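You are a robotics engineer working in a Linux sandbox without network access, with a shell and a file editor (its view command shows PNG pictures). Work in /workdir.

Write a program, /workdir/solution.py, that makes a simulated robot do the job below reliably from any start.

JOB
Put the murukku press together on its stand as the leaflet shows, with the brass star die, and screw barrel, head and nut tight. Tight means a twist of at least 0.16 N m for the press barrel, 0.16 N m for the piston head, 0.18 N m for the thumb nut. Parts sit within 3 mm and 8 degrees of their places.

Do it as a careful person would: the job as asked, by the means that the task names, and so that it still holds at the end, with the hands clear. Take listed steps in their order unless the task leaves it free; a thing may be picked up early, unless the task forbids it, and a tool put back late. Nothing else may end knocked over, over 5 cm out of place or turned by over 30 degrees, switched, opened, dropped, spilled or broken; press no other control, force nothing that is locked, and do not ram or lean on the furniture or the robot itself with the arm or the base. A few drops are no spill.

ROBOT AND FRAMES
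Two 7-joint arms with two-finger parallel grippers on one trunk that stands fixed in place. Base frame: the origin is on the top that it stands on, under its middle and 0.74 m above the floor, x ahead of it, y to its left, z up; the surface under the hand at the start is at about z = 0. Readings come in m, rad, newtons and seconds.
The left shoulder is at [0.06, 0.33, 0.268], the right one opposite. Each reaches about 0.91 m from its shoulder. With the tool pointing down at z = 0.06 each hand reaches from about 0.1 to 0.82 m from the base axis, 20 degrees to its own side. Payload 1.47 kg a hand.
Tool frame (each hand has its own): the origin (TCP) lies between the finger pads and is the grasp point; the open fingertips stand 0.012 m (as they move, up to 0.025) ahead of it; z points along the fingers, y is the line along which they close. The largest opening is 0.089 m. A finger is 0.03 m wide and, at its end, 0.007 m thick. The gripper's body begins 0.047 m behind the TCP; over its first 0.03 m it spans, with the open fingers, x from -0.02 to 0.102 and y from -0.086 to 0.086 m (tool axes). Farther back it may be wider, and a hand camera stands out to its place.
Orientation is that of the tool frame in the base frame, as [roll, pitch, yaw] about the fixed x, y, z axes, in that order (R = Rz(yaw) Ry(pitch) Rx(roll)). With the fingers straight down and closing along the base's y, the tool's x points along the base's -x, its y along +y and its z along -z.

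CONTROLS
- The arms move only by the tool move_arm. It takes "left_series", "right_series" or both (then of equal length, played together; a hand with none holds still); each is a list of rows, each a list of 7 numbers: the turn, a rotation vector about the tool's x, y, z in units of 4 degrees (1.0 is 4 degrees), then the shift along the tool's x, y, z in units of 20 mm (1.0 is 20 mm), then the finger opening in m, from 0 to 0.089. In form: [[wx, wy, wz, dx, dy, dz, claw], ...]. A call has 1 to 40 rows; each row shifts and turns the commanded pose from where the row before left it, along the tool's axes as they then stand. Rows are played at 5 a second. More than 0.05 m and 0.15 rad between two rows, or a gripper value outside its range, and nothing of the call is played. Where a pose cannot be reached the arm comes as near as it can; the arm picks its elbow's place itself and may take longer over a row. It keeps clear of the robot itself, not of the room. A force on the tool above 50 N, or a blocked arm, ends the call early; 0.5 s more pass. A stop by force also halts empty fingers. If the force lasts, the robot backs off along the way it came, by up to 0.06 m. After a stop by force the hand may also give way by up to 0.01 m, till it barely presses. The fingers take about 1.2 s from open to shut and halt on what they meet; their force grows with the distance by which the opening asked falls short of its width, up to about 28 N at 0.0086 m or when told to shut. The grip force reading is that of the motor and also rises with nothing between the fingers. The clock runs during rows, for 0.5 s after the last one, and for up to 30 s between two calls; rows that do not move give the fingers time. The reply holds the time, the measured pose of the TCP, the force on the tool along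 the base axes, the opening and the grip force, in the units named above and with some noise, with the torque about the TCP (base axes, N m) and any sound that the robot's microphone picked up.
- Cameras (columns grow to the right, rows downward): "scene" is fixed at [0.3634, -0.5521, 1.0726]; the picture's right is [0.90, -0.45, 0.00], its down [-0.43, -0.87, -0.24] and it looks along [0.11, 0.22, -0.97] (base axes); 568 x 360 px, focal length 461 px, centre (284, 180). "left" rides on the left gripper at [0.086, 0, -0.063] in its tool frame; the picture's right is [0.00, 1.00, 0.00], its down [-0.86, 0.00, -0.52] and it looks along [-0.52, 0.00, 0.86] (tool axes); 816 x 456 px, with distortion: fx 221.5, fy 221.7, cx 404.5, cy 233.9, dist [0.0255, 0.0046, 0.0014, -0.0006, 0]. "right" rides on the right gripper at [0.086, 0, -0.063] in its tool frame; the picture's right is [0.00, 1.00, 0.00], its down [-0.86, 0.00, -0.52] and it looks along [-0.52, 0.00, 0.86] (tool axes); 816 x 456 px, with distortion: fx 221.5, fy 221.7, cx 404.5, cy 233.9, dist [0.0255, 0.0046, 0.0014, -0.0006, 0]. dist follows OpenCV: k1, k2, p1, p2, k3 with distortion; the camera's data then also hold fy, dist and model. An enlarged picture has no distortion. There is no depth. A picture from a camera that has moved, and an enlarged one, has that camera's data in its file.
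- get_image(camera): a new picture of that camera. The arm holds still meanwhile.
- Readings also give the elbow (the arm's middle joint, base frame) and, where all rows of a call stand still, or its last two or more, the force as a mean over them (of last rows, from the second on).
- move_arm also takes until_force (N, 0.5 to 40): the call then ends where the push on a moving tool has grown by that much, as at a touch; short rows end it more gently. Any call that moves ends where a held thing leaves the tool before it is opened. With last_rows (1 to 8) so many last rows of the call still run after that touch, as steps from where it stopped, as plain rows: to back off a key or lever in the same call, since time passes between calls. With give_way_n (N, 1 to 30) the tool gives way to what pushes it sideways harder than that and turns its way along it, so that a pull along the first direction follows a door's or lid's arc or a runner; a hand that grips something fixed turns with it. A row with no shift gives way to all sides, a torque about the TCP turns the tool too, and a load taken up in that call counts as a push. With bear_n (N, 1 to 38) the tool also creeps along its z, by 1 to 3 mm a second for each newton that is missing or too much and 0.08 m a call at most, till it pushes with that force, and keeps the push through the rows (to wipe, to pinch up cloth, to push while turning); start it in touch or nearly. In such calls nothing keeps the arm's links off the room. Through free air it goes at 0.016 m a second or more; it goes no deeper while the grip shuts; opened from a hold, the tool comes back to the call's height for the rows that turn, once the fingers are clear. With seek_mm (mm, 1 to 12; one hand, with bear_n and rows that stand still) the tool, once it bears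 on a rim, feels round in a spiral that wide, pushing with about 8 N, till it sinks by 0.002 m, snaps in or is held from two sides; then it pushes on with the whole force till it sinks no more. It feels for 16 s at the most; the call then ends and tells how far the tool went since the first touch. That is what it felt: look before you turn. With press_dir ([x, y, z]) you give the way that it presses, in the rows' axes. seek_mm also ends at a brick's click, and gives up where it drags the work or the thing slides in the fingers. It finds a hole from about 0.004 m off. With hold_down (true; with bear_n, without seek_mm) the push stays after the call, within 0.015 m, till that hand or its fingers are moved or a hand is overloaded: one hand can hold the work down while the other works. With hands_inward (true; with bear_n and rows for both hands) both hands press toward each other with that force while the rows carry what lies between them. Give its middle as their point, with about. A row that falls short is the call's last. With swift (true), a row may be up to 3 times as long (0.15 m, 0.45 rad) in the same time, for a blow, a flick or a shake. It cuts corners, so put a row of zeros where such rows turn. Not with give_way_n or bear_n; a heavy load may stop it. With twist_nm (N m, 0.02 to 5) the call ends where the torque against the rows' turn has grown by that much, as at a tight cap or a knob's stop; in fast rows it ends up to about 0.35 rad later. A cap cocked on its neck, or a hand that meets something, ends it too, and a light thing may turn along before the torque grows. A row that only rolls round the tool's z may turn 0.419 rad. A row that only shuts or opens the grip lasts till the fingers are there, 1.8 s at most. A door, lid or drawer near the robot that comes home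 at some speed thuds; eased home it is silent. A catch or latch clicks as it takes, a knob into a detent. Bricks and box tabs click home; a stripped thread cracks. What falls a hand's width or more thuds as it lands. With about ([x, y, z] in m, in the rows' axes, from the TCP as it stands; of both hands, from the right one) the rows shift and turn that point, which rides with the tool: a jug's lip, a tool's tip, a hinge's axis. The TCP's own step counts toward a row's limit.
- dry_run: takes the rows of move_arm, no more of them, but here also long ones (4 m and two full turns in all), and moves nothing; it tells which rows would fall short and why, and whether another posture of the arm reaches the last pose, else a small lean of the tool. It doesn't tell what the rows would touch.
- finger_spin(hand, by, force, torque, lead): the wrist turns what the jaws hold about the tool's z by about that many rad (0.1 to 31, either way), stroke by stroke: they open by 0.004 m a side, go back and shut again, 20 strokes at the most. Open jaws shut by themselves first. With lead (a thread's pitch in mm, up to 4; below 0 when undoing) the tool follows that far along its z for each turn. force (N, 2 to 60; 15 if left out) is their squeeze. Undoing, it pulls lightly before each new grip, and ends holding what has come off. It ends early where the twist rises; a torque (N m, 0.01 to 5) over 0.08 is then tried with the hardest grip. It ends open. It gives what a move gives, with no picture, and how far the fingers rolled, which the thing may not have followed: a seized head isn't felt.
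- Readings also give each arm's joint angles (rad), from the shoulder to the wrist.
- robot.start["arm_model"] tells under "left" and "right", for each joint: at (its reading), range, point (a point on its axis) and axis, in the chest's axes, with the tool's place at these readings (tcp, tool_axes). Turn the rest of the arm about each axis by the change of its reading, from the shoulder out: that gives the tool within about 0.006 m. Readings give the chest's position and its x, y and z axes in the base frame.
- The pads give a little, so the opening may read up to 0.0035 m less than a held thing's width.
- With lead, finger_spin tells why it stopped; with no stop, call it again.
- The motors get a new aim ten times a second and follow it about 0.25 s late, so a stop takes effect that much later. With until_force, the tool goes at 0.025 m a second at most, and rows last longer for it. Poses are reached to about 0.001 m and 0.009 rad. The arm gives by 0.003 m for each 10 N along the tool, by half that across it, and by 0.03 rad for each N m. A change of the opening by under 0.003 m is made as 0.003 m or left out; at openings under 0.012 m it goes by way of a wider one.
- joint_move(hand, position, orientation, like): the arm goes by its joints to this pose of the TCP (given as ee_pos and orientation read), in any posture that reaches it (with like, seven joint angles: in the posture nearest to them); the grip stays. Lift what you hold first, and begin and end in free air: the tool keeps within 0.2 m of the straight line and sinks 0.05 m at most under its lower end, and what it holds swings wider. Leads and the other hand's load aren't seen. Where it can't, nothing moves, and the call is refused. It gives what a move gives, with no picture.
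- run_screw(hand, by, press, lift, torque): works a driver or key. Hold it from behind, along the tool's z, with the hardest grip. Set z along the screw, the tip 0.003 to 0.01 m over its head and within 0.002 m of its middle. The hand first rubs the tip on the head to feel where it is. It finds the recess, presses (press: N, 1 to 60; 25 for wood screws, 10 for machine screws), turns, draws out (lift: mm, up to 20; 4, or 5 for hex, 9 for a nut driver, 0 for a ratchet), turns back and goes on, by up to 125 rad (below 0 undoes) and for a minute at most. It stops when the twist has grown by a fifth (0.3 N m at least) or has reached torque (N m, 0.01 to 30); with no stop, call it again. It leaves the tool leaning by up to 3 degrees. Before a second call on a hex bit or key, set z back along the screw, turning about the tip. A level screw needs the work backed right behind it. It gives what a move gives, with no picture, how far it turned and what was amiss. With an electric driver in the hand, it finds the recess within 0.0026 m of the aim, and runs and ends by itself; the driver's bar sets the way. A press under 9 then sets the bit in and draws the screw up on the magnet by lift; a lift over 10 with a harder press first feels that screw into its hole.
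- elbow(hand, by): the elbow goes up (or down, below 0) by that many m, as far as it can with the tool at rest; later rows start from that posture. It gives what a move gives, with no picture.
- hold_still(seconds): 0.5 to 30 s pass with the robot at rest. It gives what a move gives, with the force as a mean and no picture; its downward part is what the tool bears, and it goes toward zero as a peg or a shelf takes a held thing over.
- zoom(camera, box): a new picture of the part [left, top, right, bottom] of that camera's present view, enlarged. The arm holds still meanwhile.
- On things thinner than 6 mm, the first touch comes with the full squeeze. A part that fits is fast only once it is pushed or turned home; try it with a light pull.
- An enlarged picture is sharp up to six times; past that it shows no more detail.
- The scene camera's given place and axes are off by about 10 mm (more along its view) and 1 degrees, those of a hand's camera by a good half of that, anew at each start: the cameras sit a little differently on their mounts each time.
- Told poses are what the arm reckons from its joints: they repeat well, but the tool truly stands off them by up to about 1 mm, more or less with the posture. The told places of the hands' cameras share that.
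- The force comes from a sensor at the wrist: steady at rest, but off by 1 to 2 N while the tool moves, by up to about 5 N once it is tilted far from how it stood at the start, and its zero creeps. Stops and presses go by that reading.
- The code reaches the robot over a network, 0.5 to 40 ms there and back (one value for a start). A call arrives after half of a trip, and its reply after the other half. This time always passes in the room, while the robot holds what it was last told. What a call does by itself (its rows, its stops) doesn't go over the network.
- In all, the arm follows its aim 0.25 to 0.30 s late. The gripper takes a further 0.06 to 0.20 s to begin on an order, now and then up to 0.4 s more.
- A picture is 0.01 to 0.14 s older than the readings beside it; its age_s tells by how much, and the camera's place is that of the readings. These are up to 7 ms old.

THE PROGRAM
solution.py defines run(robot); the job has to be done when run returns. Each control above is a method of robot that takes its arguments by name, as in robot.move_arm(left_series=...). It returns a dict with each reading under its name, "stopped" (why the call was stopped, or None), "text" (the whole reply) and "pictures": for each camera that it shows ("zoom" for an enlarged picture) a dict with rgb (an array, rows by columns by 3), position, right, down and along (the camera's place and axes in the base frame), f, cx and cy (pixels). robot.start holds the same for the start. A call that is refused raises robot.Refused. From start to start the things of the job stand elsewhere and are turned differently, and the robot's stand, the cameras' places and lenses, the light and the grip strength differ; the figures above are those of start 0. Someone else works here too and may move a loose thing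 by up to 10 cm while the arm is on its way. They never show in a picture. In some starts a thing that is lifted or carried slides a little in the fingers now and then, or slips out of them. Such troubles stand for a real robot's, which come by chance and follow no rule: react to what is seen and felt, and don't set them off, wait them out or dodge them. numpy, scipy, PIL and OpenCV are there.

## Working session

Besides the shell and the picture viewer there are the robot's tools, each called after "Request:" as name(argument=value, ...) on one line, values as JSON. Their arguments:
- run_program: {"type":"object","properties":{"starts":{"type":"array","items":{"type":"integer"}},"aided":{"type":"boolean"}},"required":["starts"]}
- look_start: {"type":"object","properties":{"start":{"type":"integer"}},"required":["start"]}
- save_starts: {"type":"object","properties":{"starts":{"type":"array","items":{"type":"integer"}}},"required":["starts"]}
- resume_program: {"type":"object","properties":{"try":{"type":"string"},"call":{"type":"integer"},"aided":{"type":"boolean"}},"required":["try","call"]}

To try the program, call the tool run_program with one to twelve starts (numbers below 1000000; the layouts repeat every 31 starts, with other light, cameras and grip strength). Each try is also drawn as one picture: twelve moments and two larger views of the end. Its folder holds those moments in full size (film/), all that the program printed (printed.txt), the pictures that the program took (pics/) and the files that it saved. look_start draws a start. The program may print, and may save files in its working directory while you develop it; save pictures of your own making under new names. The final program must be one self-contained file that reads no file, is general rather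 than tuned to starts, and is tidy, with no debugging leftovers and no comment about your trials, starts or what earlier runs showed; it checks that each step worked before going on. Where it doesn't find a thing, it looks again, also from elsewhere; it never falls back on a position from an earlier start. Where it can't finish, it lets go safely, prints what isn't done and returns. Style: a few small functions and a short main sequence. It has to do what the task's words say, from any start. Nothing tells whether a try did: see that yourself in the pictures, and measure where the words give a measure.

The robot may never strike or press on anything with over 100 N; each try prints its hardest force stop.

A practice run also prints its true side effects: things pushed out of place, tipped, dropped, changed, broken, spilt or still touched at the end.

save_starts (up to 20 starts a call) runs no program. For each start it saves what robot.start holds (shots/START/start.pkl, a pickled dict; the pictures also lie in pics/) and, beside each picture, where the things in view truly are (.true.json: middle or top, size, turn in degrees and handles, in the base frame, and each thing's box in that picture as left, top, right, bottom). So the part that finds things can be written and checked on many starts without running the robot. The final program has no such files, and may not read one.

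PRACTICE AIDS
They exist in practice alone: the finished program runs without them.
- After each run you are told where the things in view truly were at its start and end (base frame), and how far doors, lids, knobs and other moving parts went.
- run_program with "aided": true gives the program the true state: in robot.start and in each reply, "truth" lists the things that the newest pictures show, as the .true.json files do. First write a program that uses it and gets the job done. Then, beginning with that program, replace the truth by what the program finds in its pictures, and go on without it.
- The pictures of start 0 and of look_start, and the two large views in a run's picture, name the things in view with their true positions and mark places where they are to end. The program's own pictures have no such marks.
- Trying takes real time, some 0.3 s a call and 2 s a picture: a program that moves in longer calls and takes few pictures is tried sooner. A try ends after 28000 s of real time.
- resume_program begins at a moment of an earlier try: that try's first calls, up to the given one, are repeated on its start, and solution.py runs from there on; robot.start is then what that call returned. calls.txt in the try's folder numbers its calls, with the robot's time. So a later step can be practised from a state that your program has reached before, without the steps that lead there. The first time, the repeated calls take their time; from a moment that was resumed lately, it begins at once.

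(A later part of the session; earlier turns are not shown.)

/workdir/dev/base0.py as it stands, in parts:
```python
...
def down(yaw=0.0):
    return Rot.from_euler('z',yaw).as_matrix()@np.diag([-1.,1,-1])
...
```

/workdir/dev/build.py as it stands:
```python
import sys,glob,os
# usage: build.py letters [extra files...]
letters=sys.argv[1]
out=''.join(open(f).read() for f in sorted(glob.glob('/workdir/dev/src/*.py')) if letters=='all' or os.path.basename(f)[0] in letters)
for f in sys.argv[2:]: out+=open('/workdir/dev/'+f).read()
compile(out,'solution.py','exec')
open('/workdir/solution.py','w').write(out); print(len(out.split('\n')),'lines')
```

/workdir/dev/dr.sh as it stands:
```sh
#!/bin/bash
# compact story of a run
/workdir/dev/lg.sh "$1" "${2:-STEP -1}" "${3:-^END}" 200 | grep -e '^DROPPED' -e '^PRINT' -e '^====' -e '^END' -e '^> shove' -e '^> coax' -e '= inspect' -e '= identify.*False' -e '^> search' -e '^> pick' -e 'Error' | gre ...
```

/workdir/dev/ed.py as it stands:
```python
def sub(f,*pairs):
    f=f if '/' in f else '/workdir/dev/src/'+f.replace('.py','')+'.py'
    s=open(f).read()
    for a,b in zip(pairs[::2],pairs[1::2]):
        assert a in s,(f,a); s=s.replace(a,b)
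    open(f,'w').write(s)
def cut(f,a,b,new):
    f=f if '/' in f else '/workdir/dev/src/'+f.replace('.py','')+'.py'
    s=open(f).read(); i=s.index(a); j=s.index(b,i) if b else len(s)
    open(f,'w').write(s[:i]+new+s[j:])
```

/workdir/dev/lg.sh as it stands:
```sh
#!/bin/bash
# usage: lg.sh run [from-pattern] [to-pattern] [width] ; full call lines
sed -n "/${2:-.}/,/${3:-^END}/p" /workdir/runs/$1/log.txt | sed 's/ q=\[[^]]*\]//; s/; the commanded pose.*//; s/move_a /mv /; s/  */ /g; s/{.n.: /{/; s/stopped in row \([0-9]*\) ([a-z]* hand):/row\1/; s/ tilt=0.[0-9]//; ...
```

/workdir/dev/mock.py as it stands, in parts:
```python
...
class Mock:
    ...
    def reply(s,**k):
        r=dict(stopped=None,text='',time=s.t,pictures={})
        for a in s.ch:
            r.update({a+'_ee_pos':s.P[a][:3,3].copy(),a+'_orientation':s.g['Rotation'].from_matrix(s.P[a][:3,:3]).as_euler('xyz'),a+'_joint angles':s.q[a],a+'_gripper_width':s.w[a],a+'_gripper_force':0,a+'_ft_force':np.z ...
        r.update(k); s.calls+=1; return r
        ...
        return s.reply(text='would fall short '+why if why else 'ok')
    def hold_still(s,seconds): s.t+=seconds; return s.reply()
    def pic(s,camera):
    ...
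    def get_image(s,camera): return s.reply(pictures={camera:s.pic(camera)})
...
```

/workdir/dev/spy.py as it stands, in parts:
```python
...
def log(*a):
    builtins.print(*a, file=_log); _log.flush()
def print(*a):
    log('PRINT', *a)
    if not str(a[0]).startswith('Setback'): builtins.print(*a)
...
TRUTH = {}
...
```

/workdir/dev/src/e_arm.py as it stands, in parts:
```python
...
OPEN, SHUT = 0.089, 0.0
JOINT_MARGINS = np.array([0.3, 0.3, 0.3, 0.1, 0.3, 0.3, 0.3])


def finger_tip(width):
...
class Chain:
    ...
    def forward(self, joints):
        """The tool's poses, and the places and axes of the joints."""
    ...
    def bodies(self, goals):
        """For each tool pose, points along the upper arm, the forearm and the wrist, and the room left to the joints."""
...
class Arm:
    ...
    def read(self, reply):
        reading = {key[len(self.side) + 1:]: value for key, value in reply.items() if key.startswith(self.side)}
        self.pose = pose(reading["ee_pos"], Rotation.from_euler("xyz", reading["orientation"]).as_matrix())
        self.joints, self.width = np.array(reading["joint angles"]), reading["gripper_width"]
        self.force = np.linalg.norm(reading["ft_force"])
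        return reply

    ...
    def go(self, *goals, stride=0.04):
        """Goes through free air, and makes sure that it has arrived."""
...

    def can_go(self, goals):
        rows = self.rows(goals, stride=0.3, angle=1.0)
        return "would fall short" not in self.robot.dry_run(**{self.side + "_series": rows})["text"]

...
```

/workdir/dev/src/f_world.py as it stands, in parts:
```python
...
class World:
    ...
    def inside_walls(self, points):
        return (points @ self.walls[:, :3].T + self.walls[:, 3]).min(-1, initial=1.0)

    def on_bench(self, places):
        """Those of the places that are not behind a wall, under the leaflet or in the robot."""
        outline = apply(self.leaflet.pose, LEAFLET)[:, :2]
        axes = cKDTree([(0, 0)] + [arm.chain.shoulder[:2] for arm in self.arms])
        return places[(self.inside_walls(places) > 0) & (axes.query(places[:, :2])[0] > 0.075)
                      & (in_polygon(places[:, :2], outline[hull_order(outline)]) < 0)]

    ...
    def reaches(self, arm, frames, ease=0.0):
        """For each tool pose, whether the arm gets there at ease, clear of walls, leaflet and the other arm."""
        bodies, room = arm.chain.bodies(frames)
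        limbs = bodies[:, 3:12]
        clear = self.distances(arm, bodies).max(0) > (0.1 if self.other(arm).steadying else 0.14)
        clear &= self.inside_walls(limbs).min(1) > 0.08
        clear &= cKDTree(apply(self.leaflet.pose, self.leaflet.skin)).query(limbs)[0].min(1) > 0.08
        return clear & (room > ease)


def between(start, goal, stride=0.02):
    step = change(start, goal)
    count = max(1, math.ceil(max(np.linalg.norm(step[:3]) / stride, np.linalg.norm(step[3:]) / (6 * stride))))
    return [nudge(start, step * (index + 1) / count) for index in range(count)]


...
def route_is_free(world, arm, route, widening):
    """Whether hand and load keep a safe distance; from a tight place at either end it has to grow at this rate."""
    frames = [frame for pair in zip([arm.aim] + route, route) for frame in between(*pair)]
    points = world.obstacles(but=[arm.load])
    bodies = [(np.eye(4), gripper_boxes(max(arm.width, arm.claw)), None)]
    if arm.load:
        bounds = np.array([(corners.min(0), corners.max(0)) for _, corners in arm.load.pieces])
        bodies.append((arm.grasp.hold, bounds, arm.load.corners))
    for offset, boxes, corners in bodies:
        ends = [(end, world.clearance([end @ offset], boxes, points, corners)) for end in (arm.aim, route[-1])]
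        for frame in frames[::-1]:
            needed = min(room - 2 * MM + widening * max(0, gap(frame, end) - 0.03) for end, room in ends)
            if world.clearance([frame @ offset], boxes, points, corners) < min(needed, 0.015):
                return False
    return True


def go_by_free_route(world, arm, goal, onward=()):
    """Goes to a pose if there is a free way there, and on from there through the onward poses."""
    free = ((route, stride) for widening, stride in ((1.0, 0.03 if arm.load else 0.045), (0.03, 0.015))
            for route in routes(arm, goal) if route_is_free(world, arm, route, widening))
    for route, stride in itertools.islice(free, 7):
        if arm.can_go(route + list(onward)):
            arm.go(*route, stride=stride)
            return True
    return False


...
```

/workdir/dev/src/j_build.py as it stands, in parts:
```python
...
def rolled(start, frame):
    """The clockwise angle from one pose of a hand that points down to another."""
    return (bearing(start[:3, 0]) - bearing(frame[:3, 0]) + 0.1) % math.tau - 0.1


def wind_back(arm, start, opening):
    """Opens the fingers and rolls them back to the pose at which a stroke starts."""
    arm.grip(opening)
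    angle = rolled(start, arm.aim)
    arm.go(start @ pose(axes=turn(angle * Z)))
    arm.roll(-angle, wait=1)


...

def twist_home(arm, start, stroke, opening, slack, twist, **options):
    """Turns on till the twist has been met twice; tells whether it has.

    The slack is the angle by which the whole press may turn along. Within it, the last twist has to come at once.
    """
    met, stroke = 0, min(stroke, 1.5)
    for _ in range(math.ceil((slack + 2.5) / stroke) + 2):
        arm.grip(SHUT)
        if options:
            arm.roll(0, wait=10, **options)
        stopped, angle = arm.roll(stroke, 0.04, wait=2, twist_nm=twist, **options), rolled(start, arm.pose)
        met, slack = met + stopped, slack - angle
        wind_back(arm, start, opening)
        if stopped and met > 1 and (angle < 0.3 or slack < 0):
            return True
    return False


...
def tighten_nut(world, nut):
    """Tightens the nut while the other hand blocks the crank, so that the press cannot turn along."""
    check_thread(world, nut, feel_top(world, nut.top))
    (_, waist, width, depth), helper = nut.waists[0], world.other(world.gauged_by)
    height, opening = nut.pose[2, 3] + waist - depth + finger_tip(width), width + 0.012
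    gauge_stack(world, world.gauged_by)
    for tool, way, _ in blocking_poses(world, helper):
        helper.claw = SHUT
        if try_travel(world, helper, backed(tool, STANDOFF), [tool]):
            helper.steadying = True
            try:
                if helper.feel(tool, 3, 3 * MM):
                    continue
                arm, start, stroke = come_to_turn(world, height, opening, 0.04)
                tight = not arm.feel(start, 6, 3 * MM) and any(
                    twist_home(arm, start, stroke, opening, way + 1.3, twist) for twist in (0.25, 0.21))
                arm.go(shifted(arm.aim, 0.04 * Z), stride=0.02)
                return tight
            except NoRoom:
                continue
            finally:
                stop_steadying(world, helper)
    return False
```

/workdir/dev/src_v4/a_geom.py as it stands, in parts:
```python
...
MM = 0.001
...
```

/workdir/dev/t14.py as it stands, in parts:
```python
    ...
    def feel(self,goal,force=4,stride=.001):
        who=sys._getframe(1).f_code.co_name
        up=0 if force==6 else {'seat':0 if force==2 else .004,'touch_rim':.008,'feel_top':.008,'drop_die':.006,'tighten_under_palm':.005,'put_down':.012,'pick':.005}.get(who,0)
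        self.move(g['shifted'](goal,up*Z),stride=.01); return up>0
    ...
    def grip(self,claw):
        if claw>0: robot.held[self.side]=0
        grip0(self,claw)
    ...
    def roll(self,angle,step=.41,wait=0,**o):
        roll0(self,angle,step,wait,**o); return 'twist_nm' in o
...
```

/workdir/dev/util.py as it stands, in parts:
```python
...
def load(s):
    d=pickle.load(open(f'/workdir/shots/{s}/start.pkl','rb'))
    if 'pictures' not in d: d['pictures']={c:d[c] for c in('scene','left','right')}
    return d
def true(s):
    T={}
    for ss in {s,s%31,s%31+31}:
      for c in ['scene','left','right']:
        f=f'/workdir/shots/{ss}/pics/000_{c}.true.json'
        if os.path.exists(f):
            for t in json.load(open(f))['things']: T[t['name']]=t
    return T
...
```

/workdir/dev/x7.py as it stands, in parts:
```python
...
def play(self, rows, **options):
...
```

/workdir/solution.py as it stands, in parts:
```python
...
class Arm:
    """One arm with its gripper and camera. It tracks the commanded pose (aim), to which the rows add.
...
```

```bash
cd /workdir/dev; cat src/i_grasp.py; cat t14.py
```

```text
# ---------------------------------------------------------------- taking things up and setting them down

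STANDOFF = 0.07
GRAZING_POINTS = (0.0135, 0.0155, 0.011)


class Grasp:
    """A way to hold a thing: the tool's pose, the thing's pose in the tool frame, and the width at the pads.

    In a grazing grasp a corner of each fingertip slides over whatever a low thing lies on. The point along the
    fingertips that meets the thing changes from one attempt to the next.
    """

    def __init__(self, tool, hold, width, cost, grazing=False):
        self.tool, self.hold, self.width, self.cost, self.grazing = tool, hold, width, cost, grazing
        self.opening = min(OPEN, width + (0.008 if grazing else 0.014))


def backed(frame, distance):
    return shifted(frame, -distance * frame[:3, 2])


def slant(tool):
    """The angle between the fingers and straight down."""
    return math.acos(np.clip(-tool[2, 2], -1, 1))


def best_first(options, costs, extra):
    """The options in the order of their costs plus an extra cost that takes long to reckon; None rules one out."""
    heap = [(cost, index, False) for index, cost in enumerate(costs) if cost < math.inf]
    heapq.heapify(heap)
    while heap:
        cost, index, complete = heapq.heappop(heap)
        if complete:
            yield cost, options[index]
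        elif (more := extra(options[index])) is not None:
            heapq.heappush(heap, (cost + more, index, True))


def unlike(options, tool_of, count):
    """The first few of the options whose tool poses differ well from those before them."""
    earlier = []
    for _, option in options:
        steps = [change(tool, tool_of(option)) for tool in earlier]
        if all(np.linalg.norm(step[:3]) > 0.04 or np.linalg.norm(step[3:]) > 0.33 for step in steps):
            earlier.append(tool_of(option))
            yield option
            if len(earlier) == count:
                return


def ways_to_hold(thing, direct):
    """Waists and flats, each with a pitch of the tool. In a direct way the thing can go onto the press as it is."""
    if thing.on_edge(thing.pose):
        return []
    if direct:
        pitches = range(-30, 31, 5) if thing.thin else [0] * (tilt_of(thing.pose) < 6)
        return [(thing.waists[0], math.radians(pitch) * Y) for pitch in pitches]
    return ([(waist, math.radians(pitch) * Y) for waist in thing.waists for pitch in range(-180, 180, 10)]
            + [(flat, sign * math.pi / 2 * X) for flat in thing.flats for sign in (1, -1)])


def all_grasps(thing, direct):
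    for frame, ((x, z, width, depth), pitch), yaw in itertools.product(thing.like_poses(), ways_to_hold(thing, direct), YAWS):
        axes = turn(yaw * Z) @ turn(pitch) @ DOWN
        up = frame[2, :3] @ axes
        if up[2] > -0.45:
            continue
        cost = slant(frame @ pose(axes=axes)) ** 2 + slant(axes) ** 2 + 3 * up[1] ** 2
        for deep, aside in itertools.product((1.0, 0.7), (0.0, 0.008) if abs(up[0]) > 0.1 else (0.0,)):
            tool = pose((x, 0, z) + axes @ (math.copysign(aside, up[0]), 0, deep * depth - finger_tip(width)), axes)
            if apply(frame @ tool, box((-0.015, 0.015), [0], [finger_tip(width)]))[:, 2].min() > MM:
                yield Grasp(frame @ tool, inverse(tool), width, cost + (1 - deep) + 15 * aside)
        if thing.height < 0.02 and abs(frame[2, 2]) > 0.999 and abs(up[0]) > 0.4:
            ground, corner = (frame[2, 2] < 0) * thing.height * Z, GRAZING_POINTS[thing.grazed % len(GRAZING_POINTS)]
            tool = pose(ground + axes @ (math.copysign(corner, up[0]), 0, -finger_tip(width)), axes)
            yield Grasp(frame @ tool, inverse(tool), width, cost + 0.7, grazing=True)


def fits_round(thing, grasp):
    """Whether the hand touches the thing with its pads alone."""
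    return box_distance(apply(grasp.hold, thing.skin), gripper_boxes(grasp.width + 1.5 * MM)) > 0.4 * MM


def room_at(world, tool, grasp, points):
    """The hand's clearance as it comes to this pose or leaves it."""
    way = [backed(tool, distance) for distance in (0, 0.02, 0.045, STANDOFF)]
    room = world.clearance(way[:1], gripper_boxes(grasp.width), points, ample=0.012)
    return room if room < MM else world.clearance(way, gripper_boxes(grasp.opening), points, ample=room)


def reachable(world, arm, tools, ease=0.0):
    return world.reaches(arm, tools, ease) & world.reaches(arm, [backed(tool, STANDOFF) for tool in tools], ease)


def stances(thing, grasp):
    """Costs and poses of the tool that set a thing on the table at the origin; a small one may fall a little."""
    tool, hand = inverse(grasp.hold), np.vstack(gripper_corners(grasp.width))
    options, by_flats = [], abs(tool[2, 1]) > 0.5
    for lean in np.radians((0, 90, -90) if thing.tall or by_flats else range(-100, 101, 10)):
        axes = turn(lean * tool[:3, 0 if by_flats else 1])
        stance = pose(-(thing.corners @ axes[2]).min() * Z, axes) @ tool
        if slant(stance) < 1.23:
            fall = max(0, 0.8 * MM - apply(stance, hand)[:, 2].min())
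            if fall <= (0 if thing.tall else 0.02):
                options.append((3 * abs(lean) + 60 * fall, shifted(stance, fall * Z)))
    return sorted(options, key=lambda option: option[0])


def grasps_for(world, arm, thing, direct):
    """The grasps that an arm can take, with their costs, the best first."""
    points = world.obstacles(but=[thing])
    points = points[np.linalg.norm(points - thing.centre, axis=1) < 0.34]
    grasps = list(all_grasps(thing, direct))
    if grasps:
        grasps = list(itertools.compress(grasps, reachable(world, arm, [grasp.tool for grasp in grasps])))

    def least(grasp):
        return 3 * max(0, slant(inverse(grasp.hold)) - 1.23)

    def extra(grasp):
        tool = shifted(grasp.tool, 0.005 * grasp.grazing * Z)
        room = room_at(world, tool, grasp, points)
        if room > MM and fits_round(thing, grasp) and (ends := [(0.0,)] if direct else stances(thing, grasp)):
            outward = tool[:3, 0] @ unit(tool[:3, 3] - arm.chain.shoulder)
            return ends[0][0] - least(grasp) + 0.4 * ramp(-room, -6 * MM, 0) + 0.05 * (1 - outward)
        return None
    return best_first(grasps, [grasp.cost + least(grasp) for grasp in grasps], extra)


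def last_look(world, arm, thing):
    """Makes sure, just before the fingers go down, that a thing is where it was measured."""
    view = arm.zoom(thing.centre, thing.radius + 0.025)
    frame, match = fit(thing, thing.pose, [view], RESTING, others=neighbours(world, thing))
    if match < 0.4 or np.linalg.norm(apply(frame, thing.middle) - thing.centre) > 5 * MM:
        raise Trouble(f"the {thing.name} has been moved")


def pick(world, arm, thing, direct):
    """Takes a thing up; tells whether the arm could get at it."""
    for grasp in unlike(grasps_for(world, arm, thing, direct), lambda grasp: grasp.tool, 8):
        arm.claw, lifted = grasp.opening, shifted(grasp.tool, 0.04 * Z)
        if try_travel(world, arm, backed(grasp.tool, STANDOFF), [grasp.tool, lifted]):
            break
    else:
        return False
    last_look(world, arm, thing)
    arm.go(backed(grasp.tool, 0.04))
    bumped = arm.feel(shifted(grasp.tool, 0.007 * grasp.grazing * Z), 6, 3 * MM)
    if grasp.grazing and not bumped:
        thing.grazed += 1
        arm.feel(shifted(grasp.tool, -0.005 * Z), 2, 0.5 * MM)
    if bumped or not arm.shut_on(grasp.width):
        arm.grip(grasp.opening)
        arm.go(backed(arm.aim, STANDOFF), stride=0.015)
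        raise Trouble(f"the fingers have missed the {thing.name}")
    arm.load, arm.grasp = thing, grasp
    arm.go(lifted, stride=0.01)
    return True


def look_in_hand(arm):
    """Notes it if the load has slid or swung in the fingers by more than a picture could mistake."""
    thing, grasp = arm.load, arm.grasp
    thing.pose = arm.pose @ grasp.hold
    if "brass" in thing.colours:
        view = arm.zoom(thing.centre, thing.radius + 0.015, True)
        frame, match = fit(thing, thing.pose, [view], GRIPPED, axes=arm.pose[:3, :3])
        hold = inverse(arm.pose) @ frame
        slide = apply(hold, thing.middle) - apply(grasp.hold, thing.middle)
        if match > 0.5 and (np.linalg.norm(slide[::2]) > 4.5 * MM or np.linalg.norm(change(grasp.hold, hold)[3:]) > 0.16):
            grasp.hold = shifted(hold, -slide[1] * Y)


def let_go(arm):
    thing, arm.load = arm.load, None
    thing.pose = arm.pose @ arm.grasp.hold
    arm.grip(arm.grasp.opening)
    arm.go(backed(arm.aim, STANDOFF), stride=0.015)


def free_spots(world, thing):
    """Bare places with room round them, and their costs: best within easy reach of an arm that works at the stand."""
    room = cKDTree(world.obstacles(but=[thing])[:, :2]).query(world.bare[:, :2])[0]
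    spread_out = np.linalg.norm(thing.corners[:, :2], axis=1).max()
    costs = (np.linalg.norm(world.bare - thing.centre, axis=1) + np.linalg.norm(world.bare - world.axis, axis=1)
             + 8 * np.maximum(0.11 - room, 0))
    reach = [np.linalg.norm((world.bare - arm.chain.shoulder)[:, :2], axis=1) for arm in builders(world)]
    costs += 15 * np.maximum(np.abs(np.array(reach) - 0.45) - 0.15, 0).min(0)
    costs += 10 * np.maximum(0.17 - cKDTree(world.robot_skin[:, :2]).query(world.bare[:, :2])[0], 0)
    costs += 10 * np.maximum(0.18 - world.bare[:, 0], 0)
    chosen = []
    for index in np.argsort(costs):
        apart = all(np.linalg.norm(world.bare[index] - spot) > 0.05 for spot, _ in chosen)
        if apart and room[index] > spread_out + 0.02 and len(chosen) < 20:
            chosen.append((world.bare[index], costs[index]))
    return chosen


def put_down(world, arm):
    """Sets the load on a bare spot, as upright as the grip allows; if that is lying, it points another way."""
    thing, grasp, points = arm.load, arm.grasp, world.obstacles(but=[arm.load])
    ends = [(tool := pose(spot, turn(yaw * Z)) @ stance, cost + more + (tool @ grasp.hold)[:2, 2] @ thing.pose[:2, 2])
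            for more, stance in stances(thing, grasp)[:4] for spot, cost in free_spots(world, thing) for yaw in YAWS[::2]]
    ends = list(itertools.compress(ends, reachable(world, arm, [end[0] for end in ends]))) if ends else []

    def extra(end):
        room = room_at(world, shifted(end[0], 0.012 * Z), grasp, points)
        turning = np.linalg.norm(change(arm.aim, end[0])[3:])
        return 0.1 * turning + ramp(-room, -0.012, 0) if room > 6 * MM else None
    for tool, _ in unlike(best_first(ends, [end[1] for end in ends], extra), lambda end: end[0], 12):
        if try_travel(world, arm, shifted(tool, 0.04 * Z), [tool, backed(tool, STANDOFF)]):
            break
    else:
        raise Trouble(f"no room to put the {thing.name} down")
    frame = tool @ grasp.hold
    look_in_hand(arm)
    tool = frame @ inverse(grasp.hold)
    arm.go(shifted(tool, 0.035 * Z))
    arm.feel(shifted(tool, -0.012 * Z), 3, 1.5 * MM)
    let_go(arm)


def shoves(world, thing):
    """Strokes of shut fingertips that push a part toward open table: the first pose, the way, and the cost."""
    body, points = apply(thing.pose, thing.skin), world.obstacles(but=[thing])
    low, spots = body[:, 2].min(), cKDTree([spot for spot, _ in free_spots(world, thing)])
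    above, height = cKDTree(points[points[:, 2] > low + 2 * MM]), low + min(0.3 * (thing.top - low), 0.012)
    for heading in YAWS[::2]:
        ahead = level(heading)
        rooms = [above.query(body + way * ahead)[0].min() for way in (0, 0.015, 0.03, 0.045)]
        if min(rooms) > min(rooms[0] - MM, 4 * MM):
            rolling = (1 - abs(thing.pose[2, 2])) * (1 - abs(thing.pose[:3, 2] @ ahead))
            cost = 20 * spots.query(thing.centre + 0.045 * ahead)[0] + (5 if thing.thin else 1) * rolling
            rear = body[np.argmin(body @ ahead)] - thing.centre
            for yaw, pitch, back in itertools.product(YAWS[::2], (-0.9, -0.45, 0, 0.45, 0.9), (0.013, 0.025)):
                axes, place = turn(yaw * Z) @ turn(pitch * Y) @ DOWN, thing.centre * (1, 1, 0) + (rear @ ahead - back) * ahead
                edge = axes @ (-0.015 * np.sign(pitch), 0, finger_tip(SHUT))
                yield pose(place + height * Z - edge, axes), (back + 0.035) * ahead, cost + pitch ** 2 + 20 * back


def push_along(world, arm, start, way):
    """Sets the shut fingertips down at a pose and pushes along a way; tells whether the arm got there."""
    arm.claw = SHUT
    if not try_travel(world, arm, backed(start, STANDOFF), [start, shifted(start, way)]):
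        return False
    arm.feel(shifted(start, 0.008 * Z), 3, 3 * MM) or arm.feel(start, 2, 0.5 * MM)
    arm.feel(shifted(arm.aim, way), 6, 2 * MM)
    arm.go(shifted(arm.aim, -3 * MM * unit(way)), backed(arm.aim, STANDOFF), stride=0.015)
    return True


def shove(world, thing):
    """Pushes away a part that the fingers cannot get round; a disc that stands on edge topples."""
    strokes, hand = list(shoves(world, thing)), gripper_boxes(SHUT)
    points, others = world.obstacles(), world.obstacles(but=[thing])
    options = [(arm, *stroke) for arm in world.arms if strokes
               for stroke in itertools.compress(strokes, reachable(world, arm, [stroke[0] for stroke in strokes]))]

    def extra(option):
        start, way = shifted(option[1], 3 * MM * Z), option[2]
        room = min(world.clearance([backed(start, back) for back in (0, 0.03, STANDOFF)], hand, points, ample=3 * MM),
                   world.clearance([shifted(start, way / count) for count in (1, 1.5, 3)], hand, others, ample=3 * MM))
        return 0.3 * option[0].waiting if room > 2.5 * MM else None
    for arm, start, way, _ in unlike(best_first(options, [option[3] for option in options], extra), lambda option: option[1], 8):
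        if push_along(world, arm, start, way):
            thing.mirages += [thing.centre] * thing.on_edge(thing.pose)
            thing.lose()
            return
    raise Trouble(f"the {thing.name} is out of reach")
"""Planning check of the whole job on the kinematic mock, perception replaced by truth."""
from mock import *
import time, traceback
def trial(s,verbose=False):
    g=src('abcdefghijk'); G=type('G',(),g); pose,turn,Z,X,Y,apply=g['pose'],g['turn'],g['Z'],g['X'],g['Y'],g['apply']
    T=true(s); robot=Mock(g,s); out=[]
    for d in glob.glob('/workdir/runs/02[35]_start%d'%s): T=dict(pickle.load(open(d+'/shots.pkl','rb'))[-1]['truth'],**T)
    def tp(thing):
        t=T[NAMES[thing.name]]; R=turn(np.radians(t['yaw'])*Z)@turn(np.radians(t['tilt'])*X)
        f=pose(t['centre'],R)@pose(-thing.middle); low=apply(f,thing.corners)[:,2].min()
        if t['tilt']<3 or low<0: f[2,3]+=min((h-low for h in g['LEVELS']),key=abs)
        if thing.name in FLIP: f=f@pose(thing.height*Z,turn(np.pi*X))
        return f
    def identify(world,thing,*a):
        if thing.pose is not None: return True
        if NAMES[thing.name] in T: thing.pose=tp(thing); return True
    def spot(world,*a): world.stack[0].pose=tp(world.stack[0]); return True
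    def map_table(world,views):
        for b,n in zip(world.boards,('die board','crank board')): b.pose=pose(T[n]['centre'][:2]+[0],turn(np.radians(T[n]['yaw'])*Z)) if n in T else None
        world.bare=world.on_bench(apply(world.leaflet.pose,g['box'](np.arange(-.55,.55,.01),np.arange(-.42,-.1,.01),[0])))
    g.update(identify=identify,spot_stand=spot,map_table=map_table,settle=lambda th,st,v,o:(st,1.0),fit=lambda th,st,*a,**k:(st,1.0),fit_mounting=lambda *a:1.0,fit_stack=lambda w,v:(w.stack[0].pose[:3,3].copy(),)*2)
    g['mistaken']=lambda *a:False; g['check_thread']=lambda *a:None
    A=g['Arm']; bp=g['best_place']; g['best_place']=lambda v,m,f,st,an:(f[0],1) if st==0 else bp(v,m,f,st,an)
    def feel(self,goal,force=4,stride=.001):
        who=sys._getframe(1).f_code.co_name
        up=0 if force==6 else {'seat':0 if force==2 else .004,'touch_rim':.008,'feel_top':.008,'drop_die':.006,'tighten_under_palm':.005,'put_down':.012,'pick':.005}.get(who,0)
        self.move(g['shifted'](goal,up*Z),stride=.01); return up>0
    def shut_on(self,width): self.claw=0.0; robot.held[self.side]=width; self.grip(0); return True
    grip0=A.grip
    def grip(self,claw):
        if claw>0: robot.held[self.side]=0
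        grip0(self,claw)
    roll0=A.roll
    def roll(self,angle,step=.41,wait=0,**o):
        roll0(self,angle,step,wait,**o); return 'twist_nm' in o
    A.feel,A.shut_on,A.grip,A.roll=feel,shut_on,grip,roll
    def wrap(name,show):
        f=g[name]
        def w(*a,**k):
            r=f(*a,**k); out.append(show(r,*a))
            if verbose: print(out[-1])
            return r
        g[name]=w
    wrap('pick',lambda r,w,a,t,d:'%s%s%s%s'%(t.name[:2],a.side[0].upper(),'' if d else '*','(%.0f)'%np.degrees(g['slant'](a.aim)) if r else '!'))
    wrap('come_to_turn',lambda r,*a:'s%.1f'%r[2]); wrap('stop_steadying',lambda r,w,h:'help(%.0f%s)'%(np.degrees(g['slant'](h.aim)),'u' if h.aim[2,0]>0 else 'd'))
    g['print']=lambda *a:out.append('['+a[0]+']') if 'put together' not in a[0] else None
    if os.environ.get('STEPS'): g['STEPS']=g['STEPS'][:int(os.environ['STEPS'])]
    if HOOK: HOOK(g,robot)
    t0=time.time()
    try: g['run'](robot)
    except Exception: traceback.print_exc()
    print(s,' '.join(out),'t=%.0f calls %d pics %d dry %d/%d cpu %.0f'%(robot.t,robot.calls,robot.pics,robot.dryfail,robot.dry,time.time()-t0),flush=True)
HOOK=None; FLIP=os.environ.get('FLIP','').split(',')
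if __name__=='__main__':
  for s in map(int,sys.argv[1:]): trial(s)
```

```bash
cd /workdir; cp -r dev/src dev/src_v5; python - <<'E'
import sys; sys.path.insert(0,'dev')
from ed import *
sub('e_arm','''        self.force = np.linalg.norm(reading["ft_force"])
''','''        self.force, self.elbow = np.linalg.norm(reading["ft_force"]), np.array(reading["elbow"])
''')
sub('e_arm','''    def can_go(self, goals):
''','''    def lift_elbow(self):
        """Brings the elbow back up if it has drifted far down."""
        sunk = self.chain.bodies([self.pose])[0][0, ELBOW, 2] - self.elbow[2]
        if sunk > 0.15:
            with contextlib.suppress(self.robot.Refused):
                self.read(self.robot.elbow(hand=self.side, by=float(sunk)))
            self.aim, goal = self.pose, self.aim
            self.go(goal)

    def can_go(self, goals):
''')
sub('e_arm','''JOINT_MARGINS = np.array([0.3, 0.3, 0.3, 0.1, 0.3, 0.3, 0.3])
''','''JOINT_MARGINS = np.array([0.3, 0.3, 0.3, 0.1, 0.3, 0.3, 0.3])
SHOULDER, ELBOW, WRIST = 0, 6, 11
''')
sub('f_world','''    def on_bench(self, places):
''','''    def elbow_room(self, bodies):
        """How far the elbow keeps from the back wall in each posture, though it may swing a little to either side."""
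        upper, whole = (bodies[:, joint] - bodies[:, SHOULDER] for joint in (ELBOW, WRIST))
        swing = 0.5 * np.cross(whole, upper) / np.linalg.norm(whole, axis=1)[:, None]
        inward, distance = self.walls[0, :3], self.walls[0, 3]
        return bodies[:, ELBOW] @ inward + distance - np.abs(swing @ inward)

    def on_bench(self, places):
''')
sub('f_world','''        limbs = bodies[:, 3:12]
''','''        limbs = bodies[:, 3:WRIST + 1]
''')
sub('f_world','''        clear &= self.inside_walls(limbs).min(1) > 0.08
''','''        clear &= np.minimum(self.inside_walls(limbs).min(1), self.elbow_room(bodies)) > 0.08
''')
sub('f_world','''    frames = [frame for pair in zip([arm.aim] + route, route) for frame in between(*pair)]
''','''    elbow_room = world.elbow_room(arm.chain.bodies([arm.aim] + route)[0])
    if elbow_room.min() < min(0.08, *elbow_room[[0, -1]]) - 0.015:
        return False
    frames = [frame for pair in zip([arm.aim] + route, route) for frame in between(*pair)]
''')
sub('f_world','''            arm.go(*route, stride=stride)
            return True
''','''            arm.go(*route, stride=stride)
            arm.lift_elbow()
            return True
''')
sub('j_build','''                tight = not arm.feel(start, 6, 3 * MM) and any(
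                    twist_home(arm, start, stroke, opening, way + 1.3, twist) for twist in (0.25, 0.21))
''','''                tight = not arm.feel(start, 6, 3 * MM) and any(
                    twist_home(arm, start, stroke, opening, way + 1.3, twist) for twist in (0.25, 0.21))
                if tight:
                    twist_once(arm, start, min(stroke, 0.7), opening, 0.32)
''')
sub('j_build','''def twist_home(arm, start, stroke, opening, slack, twist, **options):
''','''def twist_once(arm, start, stroke, opening, twist, **options):
    """Makes one slow stroke with the hardest grip; tells whether the twist has stopped it, and how far it went."""
    arm.grip(SHUT)
    if options:
        arm.roll(0, wait=10, **options)
    stopped, angle = arm.roll(stroke, 0.04, wait=2, twist_nm=twist, **options), rolled(start, arm.pose)
    wind_back(arm, start, opening)
    return stopped, angle


def twist_home(arm, start, stroke, opening, slack, twist, **options):
''')
sub('j_build','''        arm.grip(SHUT)
        if options:
            arm.roll(0, wait=10, **options)
        stopped, angle = arm.roll(stroke, 0.04, wait=2, twist_nm=twist, **options), rolled(start, arm.pose)
        met, slack = met + stopped, slack - angle
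        wind_back(arm, start, opening)
''','''        stopped, angle = twist_once(arm, start, stroke, opening, twist, **options)
        met, slack = met + stopped, slack - angle
''')
E
cd dev; python - <<'E'
s=open('mock.py').read()
s=s.replace("a+'_torque':np.zeros(3)})","a+'_torque':np.zeros(3),a+'_elbow':s.ch[a].forward(s.q[a][None])[1][0,3]})")
s=s.replace("    def hold_still(","    def elbow(s,hand,by): print('elbow',hand,by); return s.reply()\n    def hold_still(")
open('mock.py','w').write(s)
E
nproc; (seq 0 30 | xargs -P 8 -n 1 env OMP_NUM_THREADS=1 OPENBLAS_NUM_THREADS=1 python t14.py > /tmp/m1.txt 2>&1); sort -n /tmp/m1.txt | cut -c1-260
```

```text
2
Still running in the background as job /tmp/bash_jobs.1000/d6633370ccb3 (pid 11398).
```

```bash
cat /tmp/bash_jobs.1000/d6633370ccb3/stdout /tmp/bash_jobs.1000/d6633370ccb3/stderr | sed 's/ t=.*dry/ dry/'
```

```text
2
0 baR*(40) riR(0) stR(0) baR(0) s5.2 s5.2 heR*(23) heR(0) s5.2 s5.2 crR*(0) crR(0) waR(0) nuR*(20) nuR(0) s5.2 s4.5 help(65d) dry 0/88 cpu 362
1 baL*(38) riL(0) stL(0) baL(0) s5.2 s5.2 heL*(34) heL(0) s5.2 s5.2 crL(0) waL(0) nuL*(17) nuL(0) s5.2 s2.9 help(65d) dry 0/84 cpu 341
2 baL*(25) riL(0) stL(15) baR(0) s5.2 s3.4 heR*(37) heL(0) s5.2 s5.2 crL(0) waR(10) nuL(0) s5.2 s2.4 help(65d) dry 3/101 cpu 287
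3 baL*(30) riL*(11) riL(0) stL(0) baL(0) s5.2 s5.2 heR*(34) heL(0) s5.2 s5.2 crL(0) waL(0) nuR(0) s5.2 s2.4 help(65d) dry 0/95 cpu 310
4 baR*(25) riL(0) stR(0) baL(0) s5.2 s3.7 heR*(34) heL(0) s5.2 s5.2 crL(0) waR(15) [Setback: the nut is out of reach.] [Setback: the nut is out of reach.] [Setback: the nut is out of reach.] [Setback: the nut is out of reach.] [Setback: the nut is out of reach
5 baL*(33) riL(0) stR(0) baR(0) s5.2 s5.2 heR*(34) heR(0) s5.2 s5.2 crR(0) waR(15) nuR(0) s5.2 s2.4 help(65d) dry 0/91 cpu 280
6 baR*(40) riR(0) stR(0) baR(0) s5.2 s5.2 heR*(44) heR(0) s5.2 s5.2 crR*(18) crR(0) waR(0) nuR(0) s5.2 s3.7 help(65d) dry 0/85 cpu 315
7 baR*(40) riR(0) stR(0) baR(0) s5.2 s5.2 heR*(44) heR(0) s5.2 s5.2 crR(0) waR(0) nuR*(20) nuR(0) s5.2 s4.5 help(65d) dry 2/87 cpu 313
8 baL*(31) riR(0) stR(0) baR(0) s5.2 s5.2 heR*(24) heR(0) s5.2 s5.2 crR*(32) crR(0) waR(0) nuR(0) s5.2 s3.7 help(65d) dry 0/92 cpu 233
9 baL*(20) riL(0) stL(10) baR(0) s5.2 s5.2 heL*(24) heR(0) s5.2 s5.2 crL(0) waR(10) nuR(0) s5.2 s2.1 help(65d) dry 0/97 cpu 192
10 baL*(40) riL(0) stL(10) baR(0) s5.2 s5.2 heR*(34) heR(0) s5.2 s5.2 crR*(1) crR(0) waR(0) nuR(0) s5.2 s2.4 help(65d) dry 0/93 cpu 202
11 baL*(30) heL*(23) riL*(5) riL(0) stL(0) baL(0) s5.2 s5.2 heL(0) s5.2 s5.2 crL(0) waL(10) nuL*(10) nuL(0) s5.2 s4.2 help(50d) dry 0/88 cpu 208
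12 baL*(40) riL*(11) riR(0) stL(0) baR(0) s5.2 s5.2 heR*(24) heL(0) s5.2 s5.2 crR(0) waR(0) nuR(0) s5.2 s2.6 help(65d) dry 0/101 cpu 200
13 baR*(50) riL(0) stR(0) baL(0) s5.2 s5.2 heL*(34) heL(0) s5.2 s5.2 crL*(0) crL(0) waR(20) nuR(0) s5.2 s2.4 help(65d) dry 0/102 cpu 216
14 baL*(50) riR*(5) riL(0) stR(10) baR(0) s5.2 s4.2 heR*(34) heL(0) s5.2 s5.2 crR(0) waR(15) nuR(0) s5.2 s2.4 help(65d) dry 0/99 cpu 229
15 baL*(40) riL(0) stR(0) baR(0) s5.2 s3.4 heR*(44) heL(0) s5.2 s5.2 crL(0) waR(10) nuR*(10) nuL(0) s5.2 s2.4 help(65d) dry 0/103 cpu 183
16 baR*(20) riL*(5) riR(0) stR(5) baL(0) s5.2 s3.9 heL*(24) heL(0) s5.2 s5.2 crR(0) waR(10) nuR*(10) nuL(0) s5.2 s2.4 help(65d) dry 0/108 cpu 203
17 baL*(40) riL(0) stL(0) baL(0) s5.2 s5.2 heR*(34) heL(0) s5.2 s5.2 crR(0) waL(0) nuL(0) s5.2 s2.9 help(65d) dry 0/92 cpu 141
18 baL*(40) riL(0) stL(0) baL(0) s5.2 s5.2 heL*(24) heL(0) s5.2 s5.2 crL(0) waL(0) nuR(0) s5.2 s2.4 help(65d) dry 0/88 cpu 145
19 baR*(40) riR(0) stR(0) baR(0) s5.2 s5.2 heR*(43) heR(0) s5.2 s5.2 crR(0) waR(0) nuR(0) s5.2 s3.4 help(50d) dry 0/80 cpu 132
20 baL*(40) riL(0) stL(0) baL(0) s5.2 s5.2 heR*(34) heL(0) s5.2 s5.2 crL(0) waL(15) nuL(0) s5.2 s4.5 help(65d) dry 21/109 cpu 202
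21 baR*(40) riR(0) stR(0) baR(0) s5.2 s5.2 heR*(44) heR(0) s5.2 s5.2 crR(0) waR(0) nuR(0) s5.2 s3.7 help(65d) dry 0/81 cpu 164
22 baL*(52) riL(0) stR(0) baR(0) s5.2 s3.9 heR*(43) heL(0) s5.2 s5.2 crR(0) waR(20) nuL*(10) nuL(0) s5.2 s2.4 help(65d) dry 0/101 cpu 195
23 baL*(40) riL(0) stR(0) baR(0) s5.2 s3.7 heR*(34) heL(0) s5.2 s5.2 crL(0) waR(15) nuR*(19) nuL(0) s5.2 s2.4 help(65d) dry 0/103 cpu 191
24 baL*(30) riL*(1) riL(0) stL(0) baL(0) s5.2 s5.2 heL*(43) heL(0) s5.2 s5.2 crR*(2) crL(0) waL(0) nuL(0) s5.2 s2.9 help(65d) dry 0/95 cpu 193
25 baL*(40) riL(0) stL(15) baR(0) s5.2 s3.9 heR*(34) heL(0) s5.2 s5.2 crL*(17) crR(0) waR(15) nuR(0) s5.2 s2.4 help(65d) dry 0/97 cpu 185
26 baR*(40) riR(0) stR(0) baR(0) s5.2 s5.2 heR*(14) heR(0) s5.2 s5.2 crR(0) waR(0) nuR*(39) nuR(0) s5.2 s5.2 help(80d) dry 0/85 cpu 162
27 baR*(40) riR(0) stR(0) baR(0) s5.2 s5.2 heR*(44) heR(0) s5.2 s5.2 crR(0) waR(0) nuR*(10) nuR(0) s5.2 s3.7 help(65d) dry 0/85 cpu 144
28 baR*(30) riR(0) stR(0) baR(0) s5.2 s5.2 heR*(34) heR(0) s5.2 s5.2 crR*(0) crR(0) waR(0) nuR(0) s5.2 s3.4 help(65d) dry 0/86 cpu 128
29 baR*(30) riR*(14) riR(0) stR(0) baR(0) s5.2 s5.2 heR*(44) heR(0) s5.2 s5.2 crR(0) waR(0) nuR*(20) nuR(0) s5.2 s3.4 help(65d) dry 0/90 cpu 84
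30 baR*(40) riR(0) stR(0) baR(0) s5.2 s5.2 heR*(44) heR(0) s5.2 s5.2 crR(0) waR(0) nuR*(10) nuR(0) s5.2 s3.7 help(65d) dry 0/85 cpu 72
```

```bash
cd /workdir/dev; grep -n "def src" -A8 util.py; sort -n /tmp/m1.txt | sed -n '5p' | cut -c1-900; python - <<'E'
from mock import *
s=4;T=true(s)
print('nut in start pics', T.get('thumb nut'))
for d in glob.glob('/workdir/runs/02[35]_start%d'%s): print(d, pickle.load(open(d+'/shots.pkl','rb'))[-1]['truth'].get('thumb nut'))
E
```

```text
37:def src(files='abcd'):
38-    g={}
39-    for f in sorted(glob.glob('/workdir/dev/src/*.py')):
40-        if os.path.basename(f)[0] in files: exec(compile(open(f).read(),f,'exec'),g)
41-    return g
42-def draw(g,view,thing,frame,im=None,col=(0,255,0)):
43-    if im is None: im=view.rgb.copy()
44-    for c,P,uv,n in g['outline'](view,thing,frame):
45-        for u,v in uv:
4 baR*(25) riL(0) stR(0) baL(0) s5.2 s3.7 heR*(34) heL(0) s5.2 s5.2 crL(0) waR(15) [Setback: the nut is out of reach.] [Setback: the nut is out of reach.] [Setback: the nut is out of reach.] [Setback: the nut is out of reach.] [Setback: the nut is out of reach.] [Setback: the nut is out of reach.] [Setback: the nut is out of reach.] [Not done: nut screwed on] t=2145 calls 1519 pics 315 dry 0/398 cpu 1057
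nut in start pics {'name': 'thumb nut', 'centre': [0.309, -0.402, 0.01], 'size': [0.028, 0.028, 0.014], 'yaw': -40.0, 'tilt': 33, 'foot_top_z': [-0.006, 0.026], 'box': [298, 91, 317, 117]}
```

```bash
cd /workdir/dev; sed -i "s#glob.glob('/workdir/dev/src/\*.py')#glob.glob('/workdir/dev/'+os.environ.get('SRC','src')+'/*.py')#" util.py; export OMP_NUM_THREADS=1 OPENBLAS_NUM_THREADS=1; (SRC=src_v5 timeout 400 python t14.py 20 | cut -c1-300) & (SRC=src_v5 timeout 500 python t14.py 4 | cut -c1-300); wait; ./dr.sh 039_start66 'STEP 5'; ./dr.sh 035_start4 'STEP 5'
```

```text
20 baL*(40) riL(0) stL(0) baL(0) s5.2 s5.2 heR*(34) heL(0) s5.2 s5.2 crL(0) waL(15) nuL(0) s5.2 s4.5 help(65d) t=614 calls 443 pics 66 dry 21/108 cpu 32
4 baR*(25) riL(0) stR(0) baL(0) s5.2 s3.7 heR*(34) heL(0) s5.2 s5.2 crL(0) waR(15) [Setback: the nut is out of reach.] [Setback: the nut is out of reach.] [Setback: the nut is out of reach.] [Setback: the nut is out of reach.] [Setback: the nut is out of reach.] [Setback: the nut is out of reach.] [

STEP 5 washer on the stud call 385;  insp washer [.238 -.339 .022] tilt .0 true [.239 -.34 .023] tilt 0; Pr
STEP 6 nut screwed on call 419;  insp nut [.309 -.401 .012] tilt 35.5 true [.309 -.402 .01] tilt 33; Pr;  insp nut [.330 -.062 .007 ] tilt .0 true [.331 -.062 .007] tilt 0; Pl; PRINT The press is put together and tight.; END


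STEP 5 washer on the stud call 426;  insp washer [.238 -.340 .022] tilt .0 true [.239 -.34 .023] tilt 0; Pr
STEP 6 nut screwed on call 490;  insp nut [.308 -.402 .007 ] tilt .0 true [.309 -.402 .01] tilt 33; Pr;  insp nut [.337 -.059 .007 ] tilt .0 true [.336 -.06 .007] tilt 0; Pl; PRINT The press is put together and tight.; END
```

```bash
cd /workdir/dev; cat x7.py; cat > x10.py <<'E'

# probes of tightness
_tup, _rd, _to = tighten_under_palm, run_down, twist_once
def _yaws(arm, a, b):
    arm.robot.get_image(camera='left' if arm.side == 'right' else 'right'); arm.robot.get_image(camera=arm.side)
    return TRUTH[a]['yaw'], TRUTH[b]['yaw']
def twist_once(arm, start, stroke, opening, twist, **options):
    r = _to(arm, start, stroke, opening, twist, **options)
    log('ONCE', twist, options, r)
    if twist == 0.32:
        n0, c0 = _yaws(arm, 'thumb nut', 'crank'); arm.grip(SHUT); z = arm.robot.hold_still(seconds=0.5)[arm.side + '_torque'][2]; out = []
        for k in range(4):
            t = arm.play([[0, 0, math.degrees(0.04) / 4, 0, 0, 0, SHUT]] * 3)[arm.side + '_torque'][2] - z
            t2 = arm.robot.hold_still(seconds=0.5)[arm.side + '_torque'][2] - z
            n, c = _yaws(arm, 'thumb nut', 'crank'); out.append('%.2f/%.2f n%d c%d' % (t, t2, (n0 - n + 180) % 360 - 180, (c0 - c + 180) % 360 - 180))
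            if t > 0.36: break
        log('PROBE nut', r, out); arm.aim = arm.pose; wind_back(arm, start, opening)
    return r
_th = twist_home
def twist_home(arm, start, stroke, opening, slack, twist, **options):
    ok = _th(arm, start, stroke, opening, slack, twist, **options)
    if ok and options:
        arm.grip(SHUT); z = arm.play([[0] * 6 + [SHUT]] * 10, bear_n=14, hold_down=True)[arm.side + '_torque'][2]; out = []
        for k in range(3):
            r = arm.play([[0, 0, math.degrees(0.04) / 4, 0, 0, 0, SHUT]] * 2, bear_n=14, hold_down=True); t = r[arm.side + '_torque'][2] - z
            t2 = arm.robot.hold_still(seconds=0.5)[arm.side + '_torque'][2] - z
            out.append('%.2f/%.2f fz%.0f' % (t, t2, r[arm.side + '_ft_force'][2]))
            if t > 0.4: break
        log('PROBE palm', out); arm.aim = arm.pose; wind_back(arm, start, opening)
    return ok
_roll = Arm.roll; _loaded = set()
def _r(self, angle, step=0.41, wait=0, **options):
    if options.get('twist_nm') == 0.08:
        import sys
        thing = sys._getframe(1).f_locals['thing']
        if thing.name != 'nut' and thing.turns > 0.8 and thing.name not in _loaded:
            _loaded.add(thing.name)
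            z = self.play([[0] * 6 + [SHUT]] * 10, bear_n=14, hold_down=True)[self.side + '_torque'][2]; out = []
            for k in range(2):
                r = self.play([[0, 0, math.degrees(0.04) / 4, 0, 0, 0, SHUT]] * 5, bear_n=14, hold_down=True)
                out.append('%.2f fz%.0f' % (r[self.side + '_torque'][2] - z, r[self.side + '_ft_force'][2]))
            log('PROBE running', thing.name, out); self.aim = self.pose; angle -= 0.4
    return _roll(self, angle, step, wait, **options)
Arm.roll = _r
E
cd ..; python dev/build.py all spy.py x5.py x10.py; python -c "import ast;ast.parse(open('solution.py').read())"
```

```text
# drops on purpose, to practise the recovery
_rng = np.random.default_rng(int(_time.time() * 1000) % 100000); _DROP = {}; _play, _shut = Arm.play, Arm.shut_on; _N = {}
def shut_on(self, width):
    ok = _shut(self, width); import sys
    f = sys._getframe(1)
    if ok and f.f_code.co_name == 'pick':
        name, direct = f.f_locals['thing'].name, f.f_locals['direct']
        if _N.get(name, 0) < (3 if name in ('washer', 'nut', 'crank', 'star die') else 2) and _rng.uniform() < (0.8 if direct else 0.25):
            _DROP[self.side] = self.now + _rng.uniform(2, 10)
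    return ok
def play(self, rows, **options):
    due = _DROP.get(self.side)
    if due and self.load and not options:
        k = max(0, int((due - self.now - min(30, _time.process_time() - self.cpu)) / 0.2))
        if k < len(rows) and self.now < due + 1:
            del _DROP[self.side]; _N[self.load.name] = _N.get(self.load.name, 0) + 1
            rows = rows[:k] + [r[:6] + [min(OPEN, self.grasp.width + 0.014)] for r in rows[k:k + 3]]
            _play(self, rows); _play(self, [[0.0] * 6 + [rows[-1][6]]] * 3); self.aim = self.pose; self.look()
            r = _play(self, [[0.0] * 6 + [SHUT]])
            log('DROPPED', self.load.name, 'from', self.pose[:3, 3], _truth(self.load), 'stand', TRUTH['press stand']['centre'])
            return dict(r, stopped='the held thing left the tool %d' % self.robot.n)
    if not self.load or options: _DROP.pop(self.side, None) if not self.load and rows[-1][6] > 0 or options else None
    r = _play(self, rows, **options); self.now, self.cpu = r['time'], _time.process_time()
    return r
Arm.play, Arm.shut_on = play, shut_on
2254 lines
```

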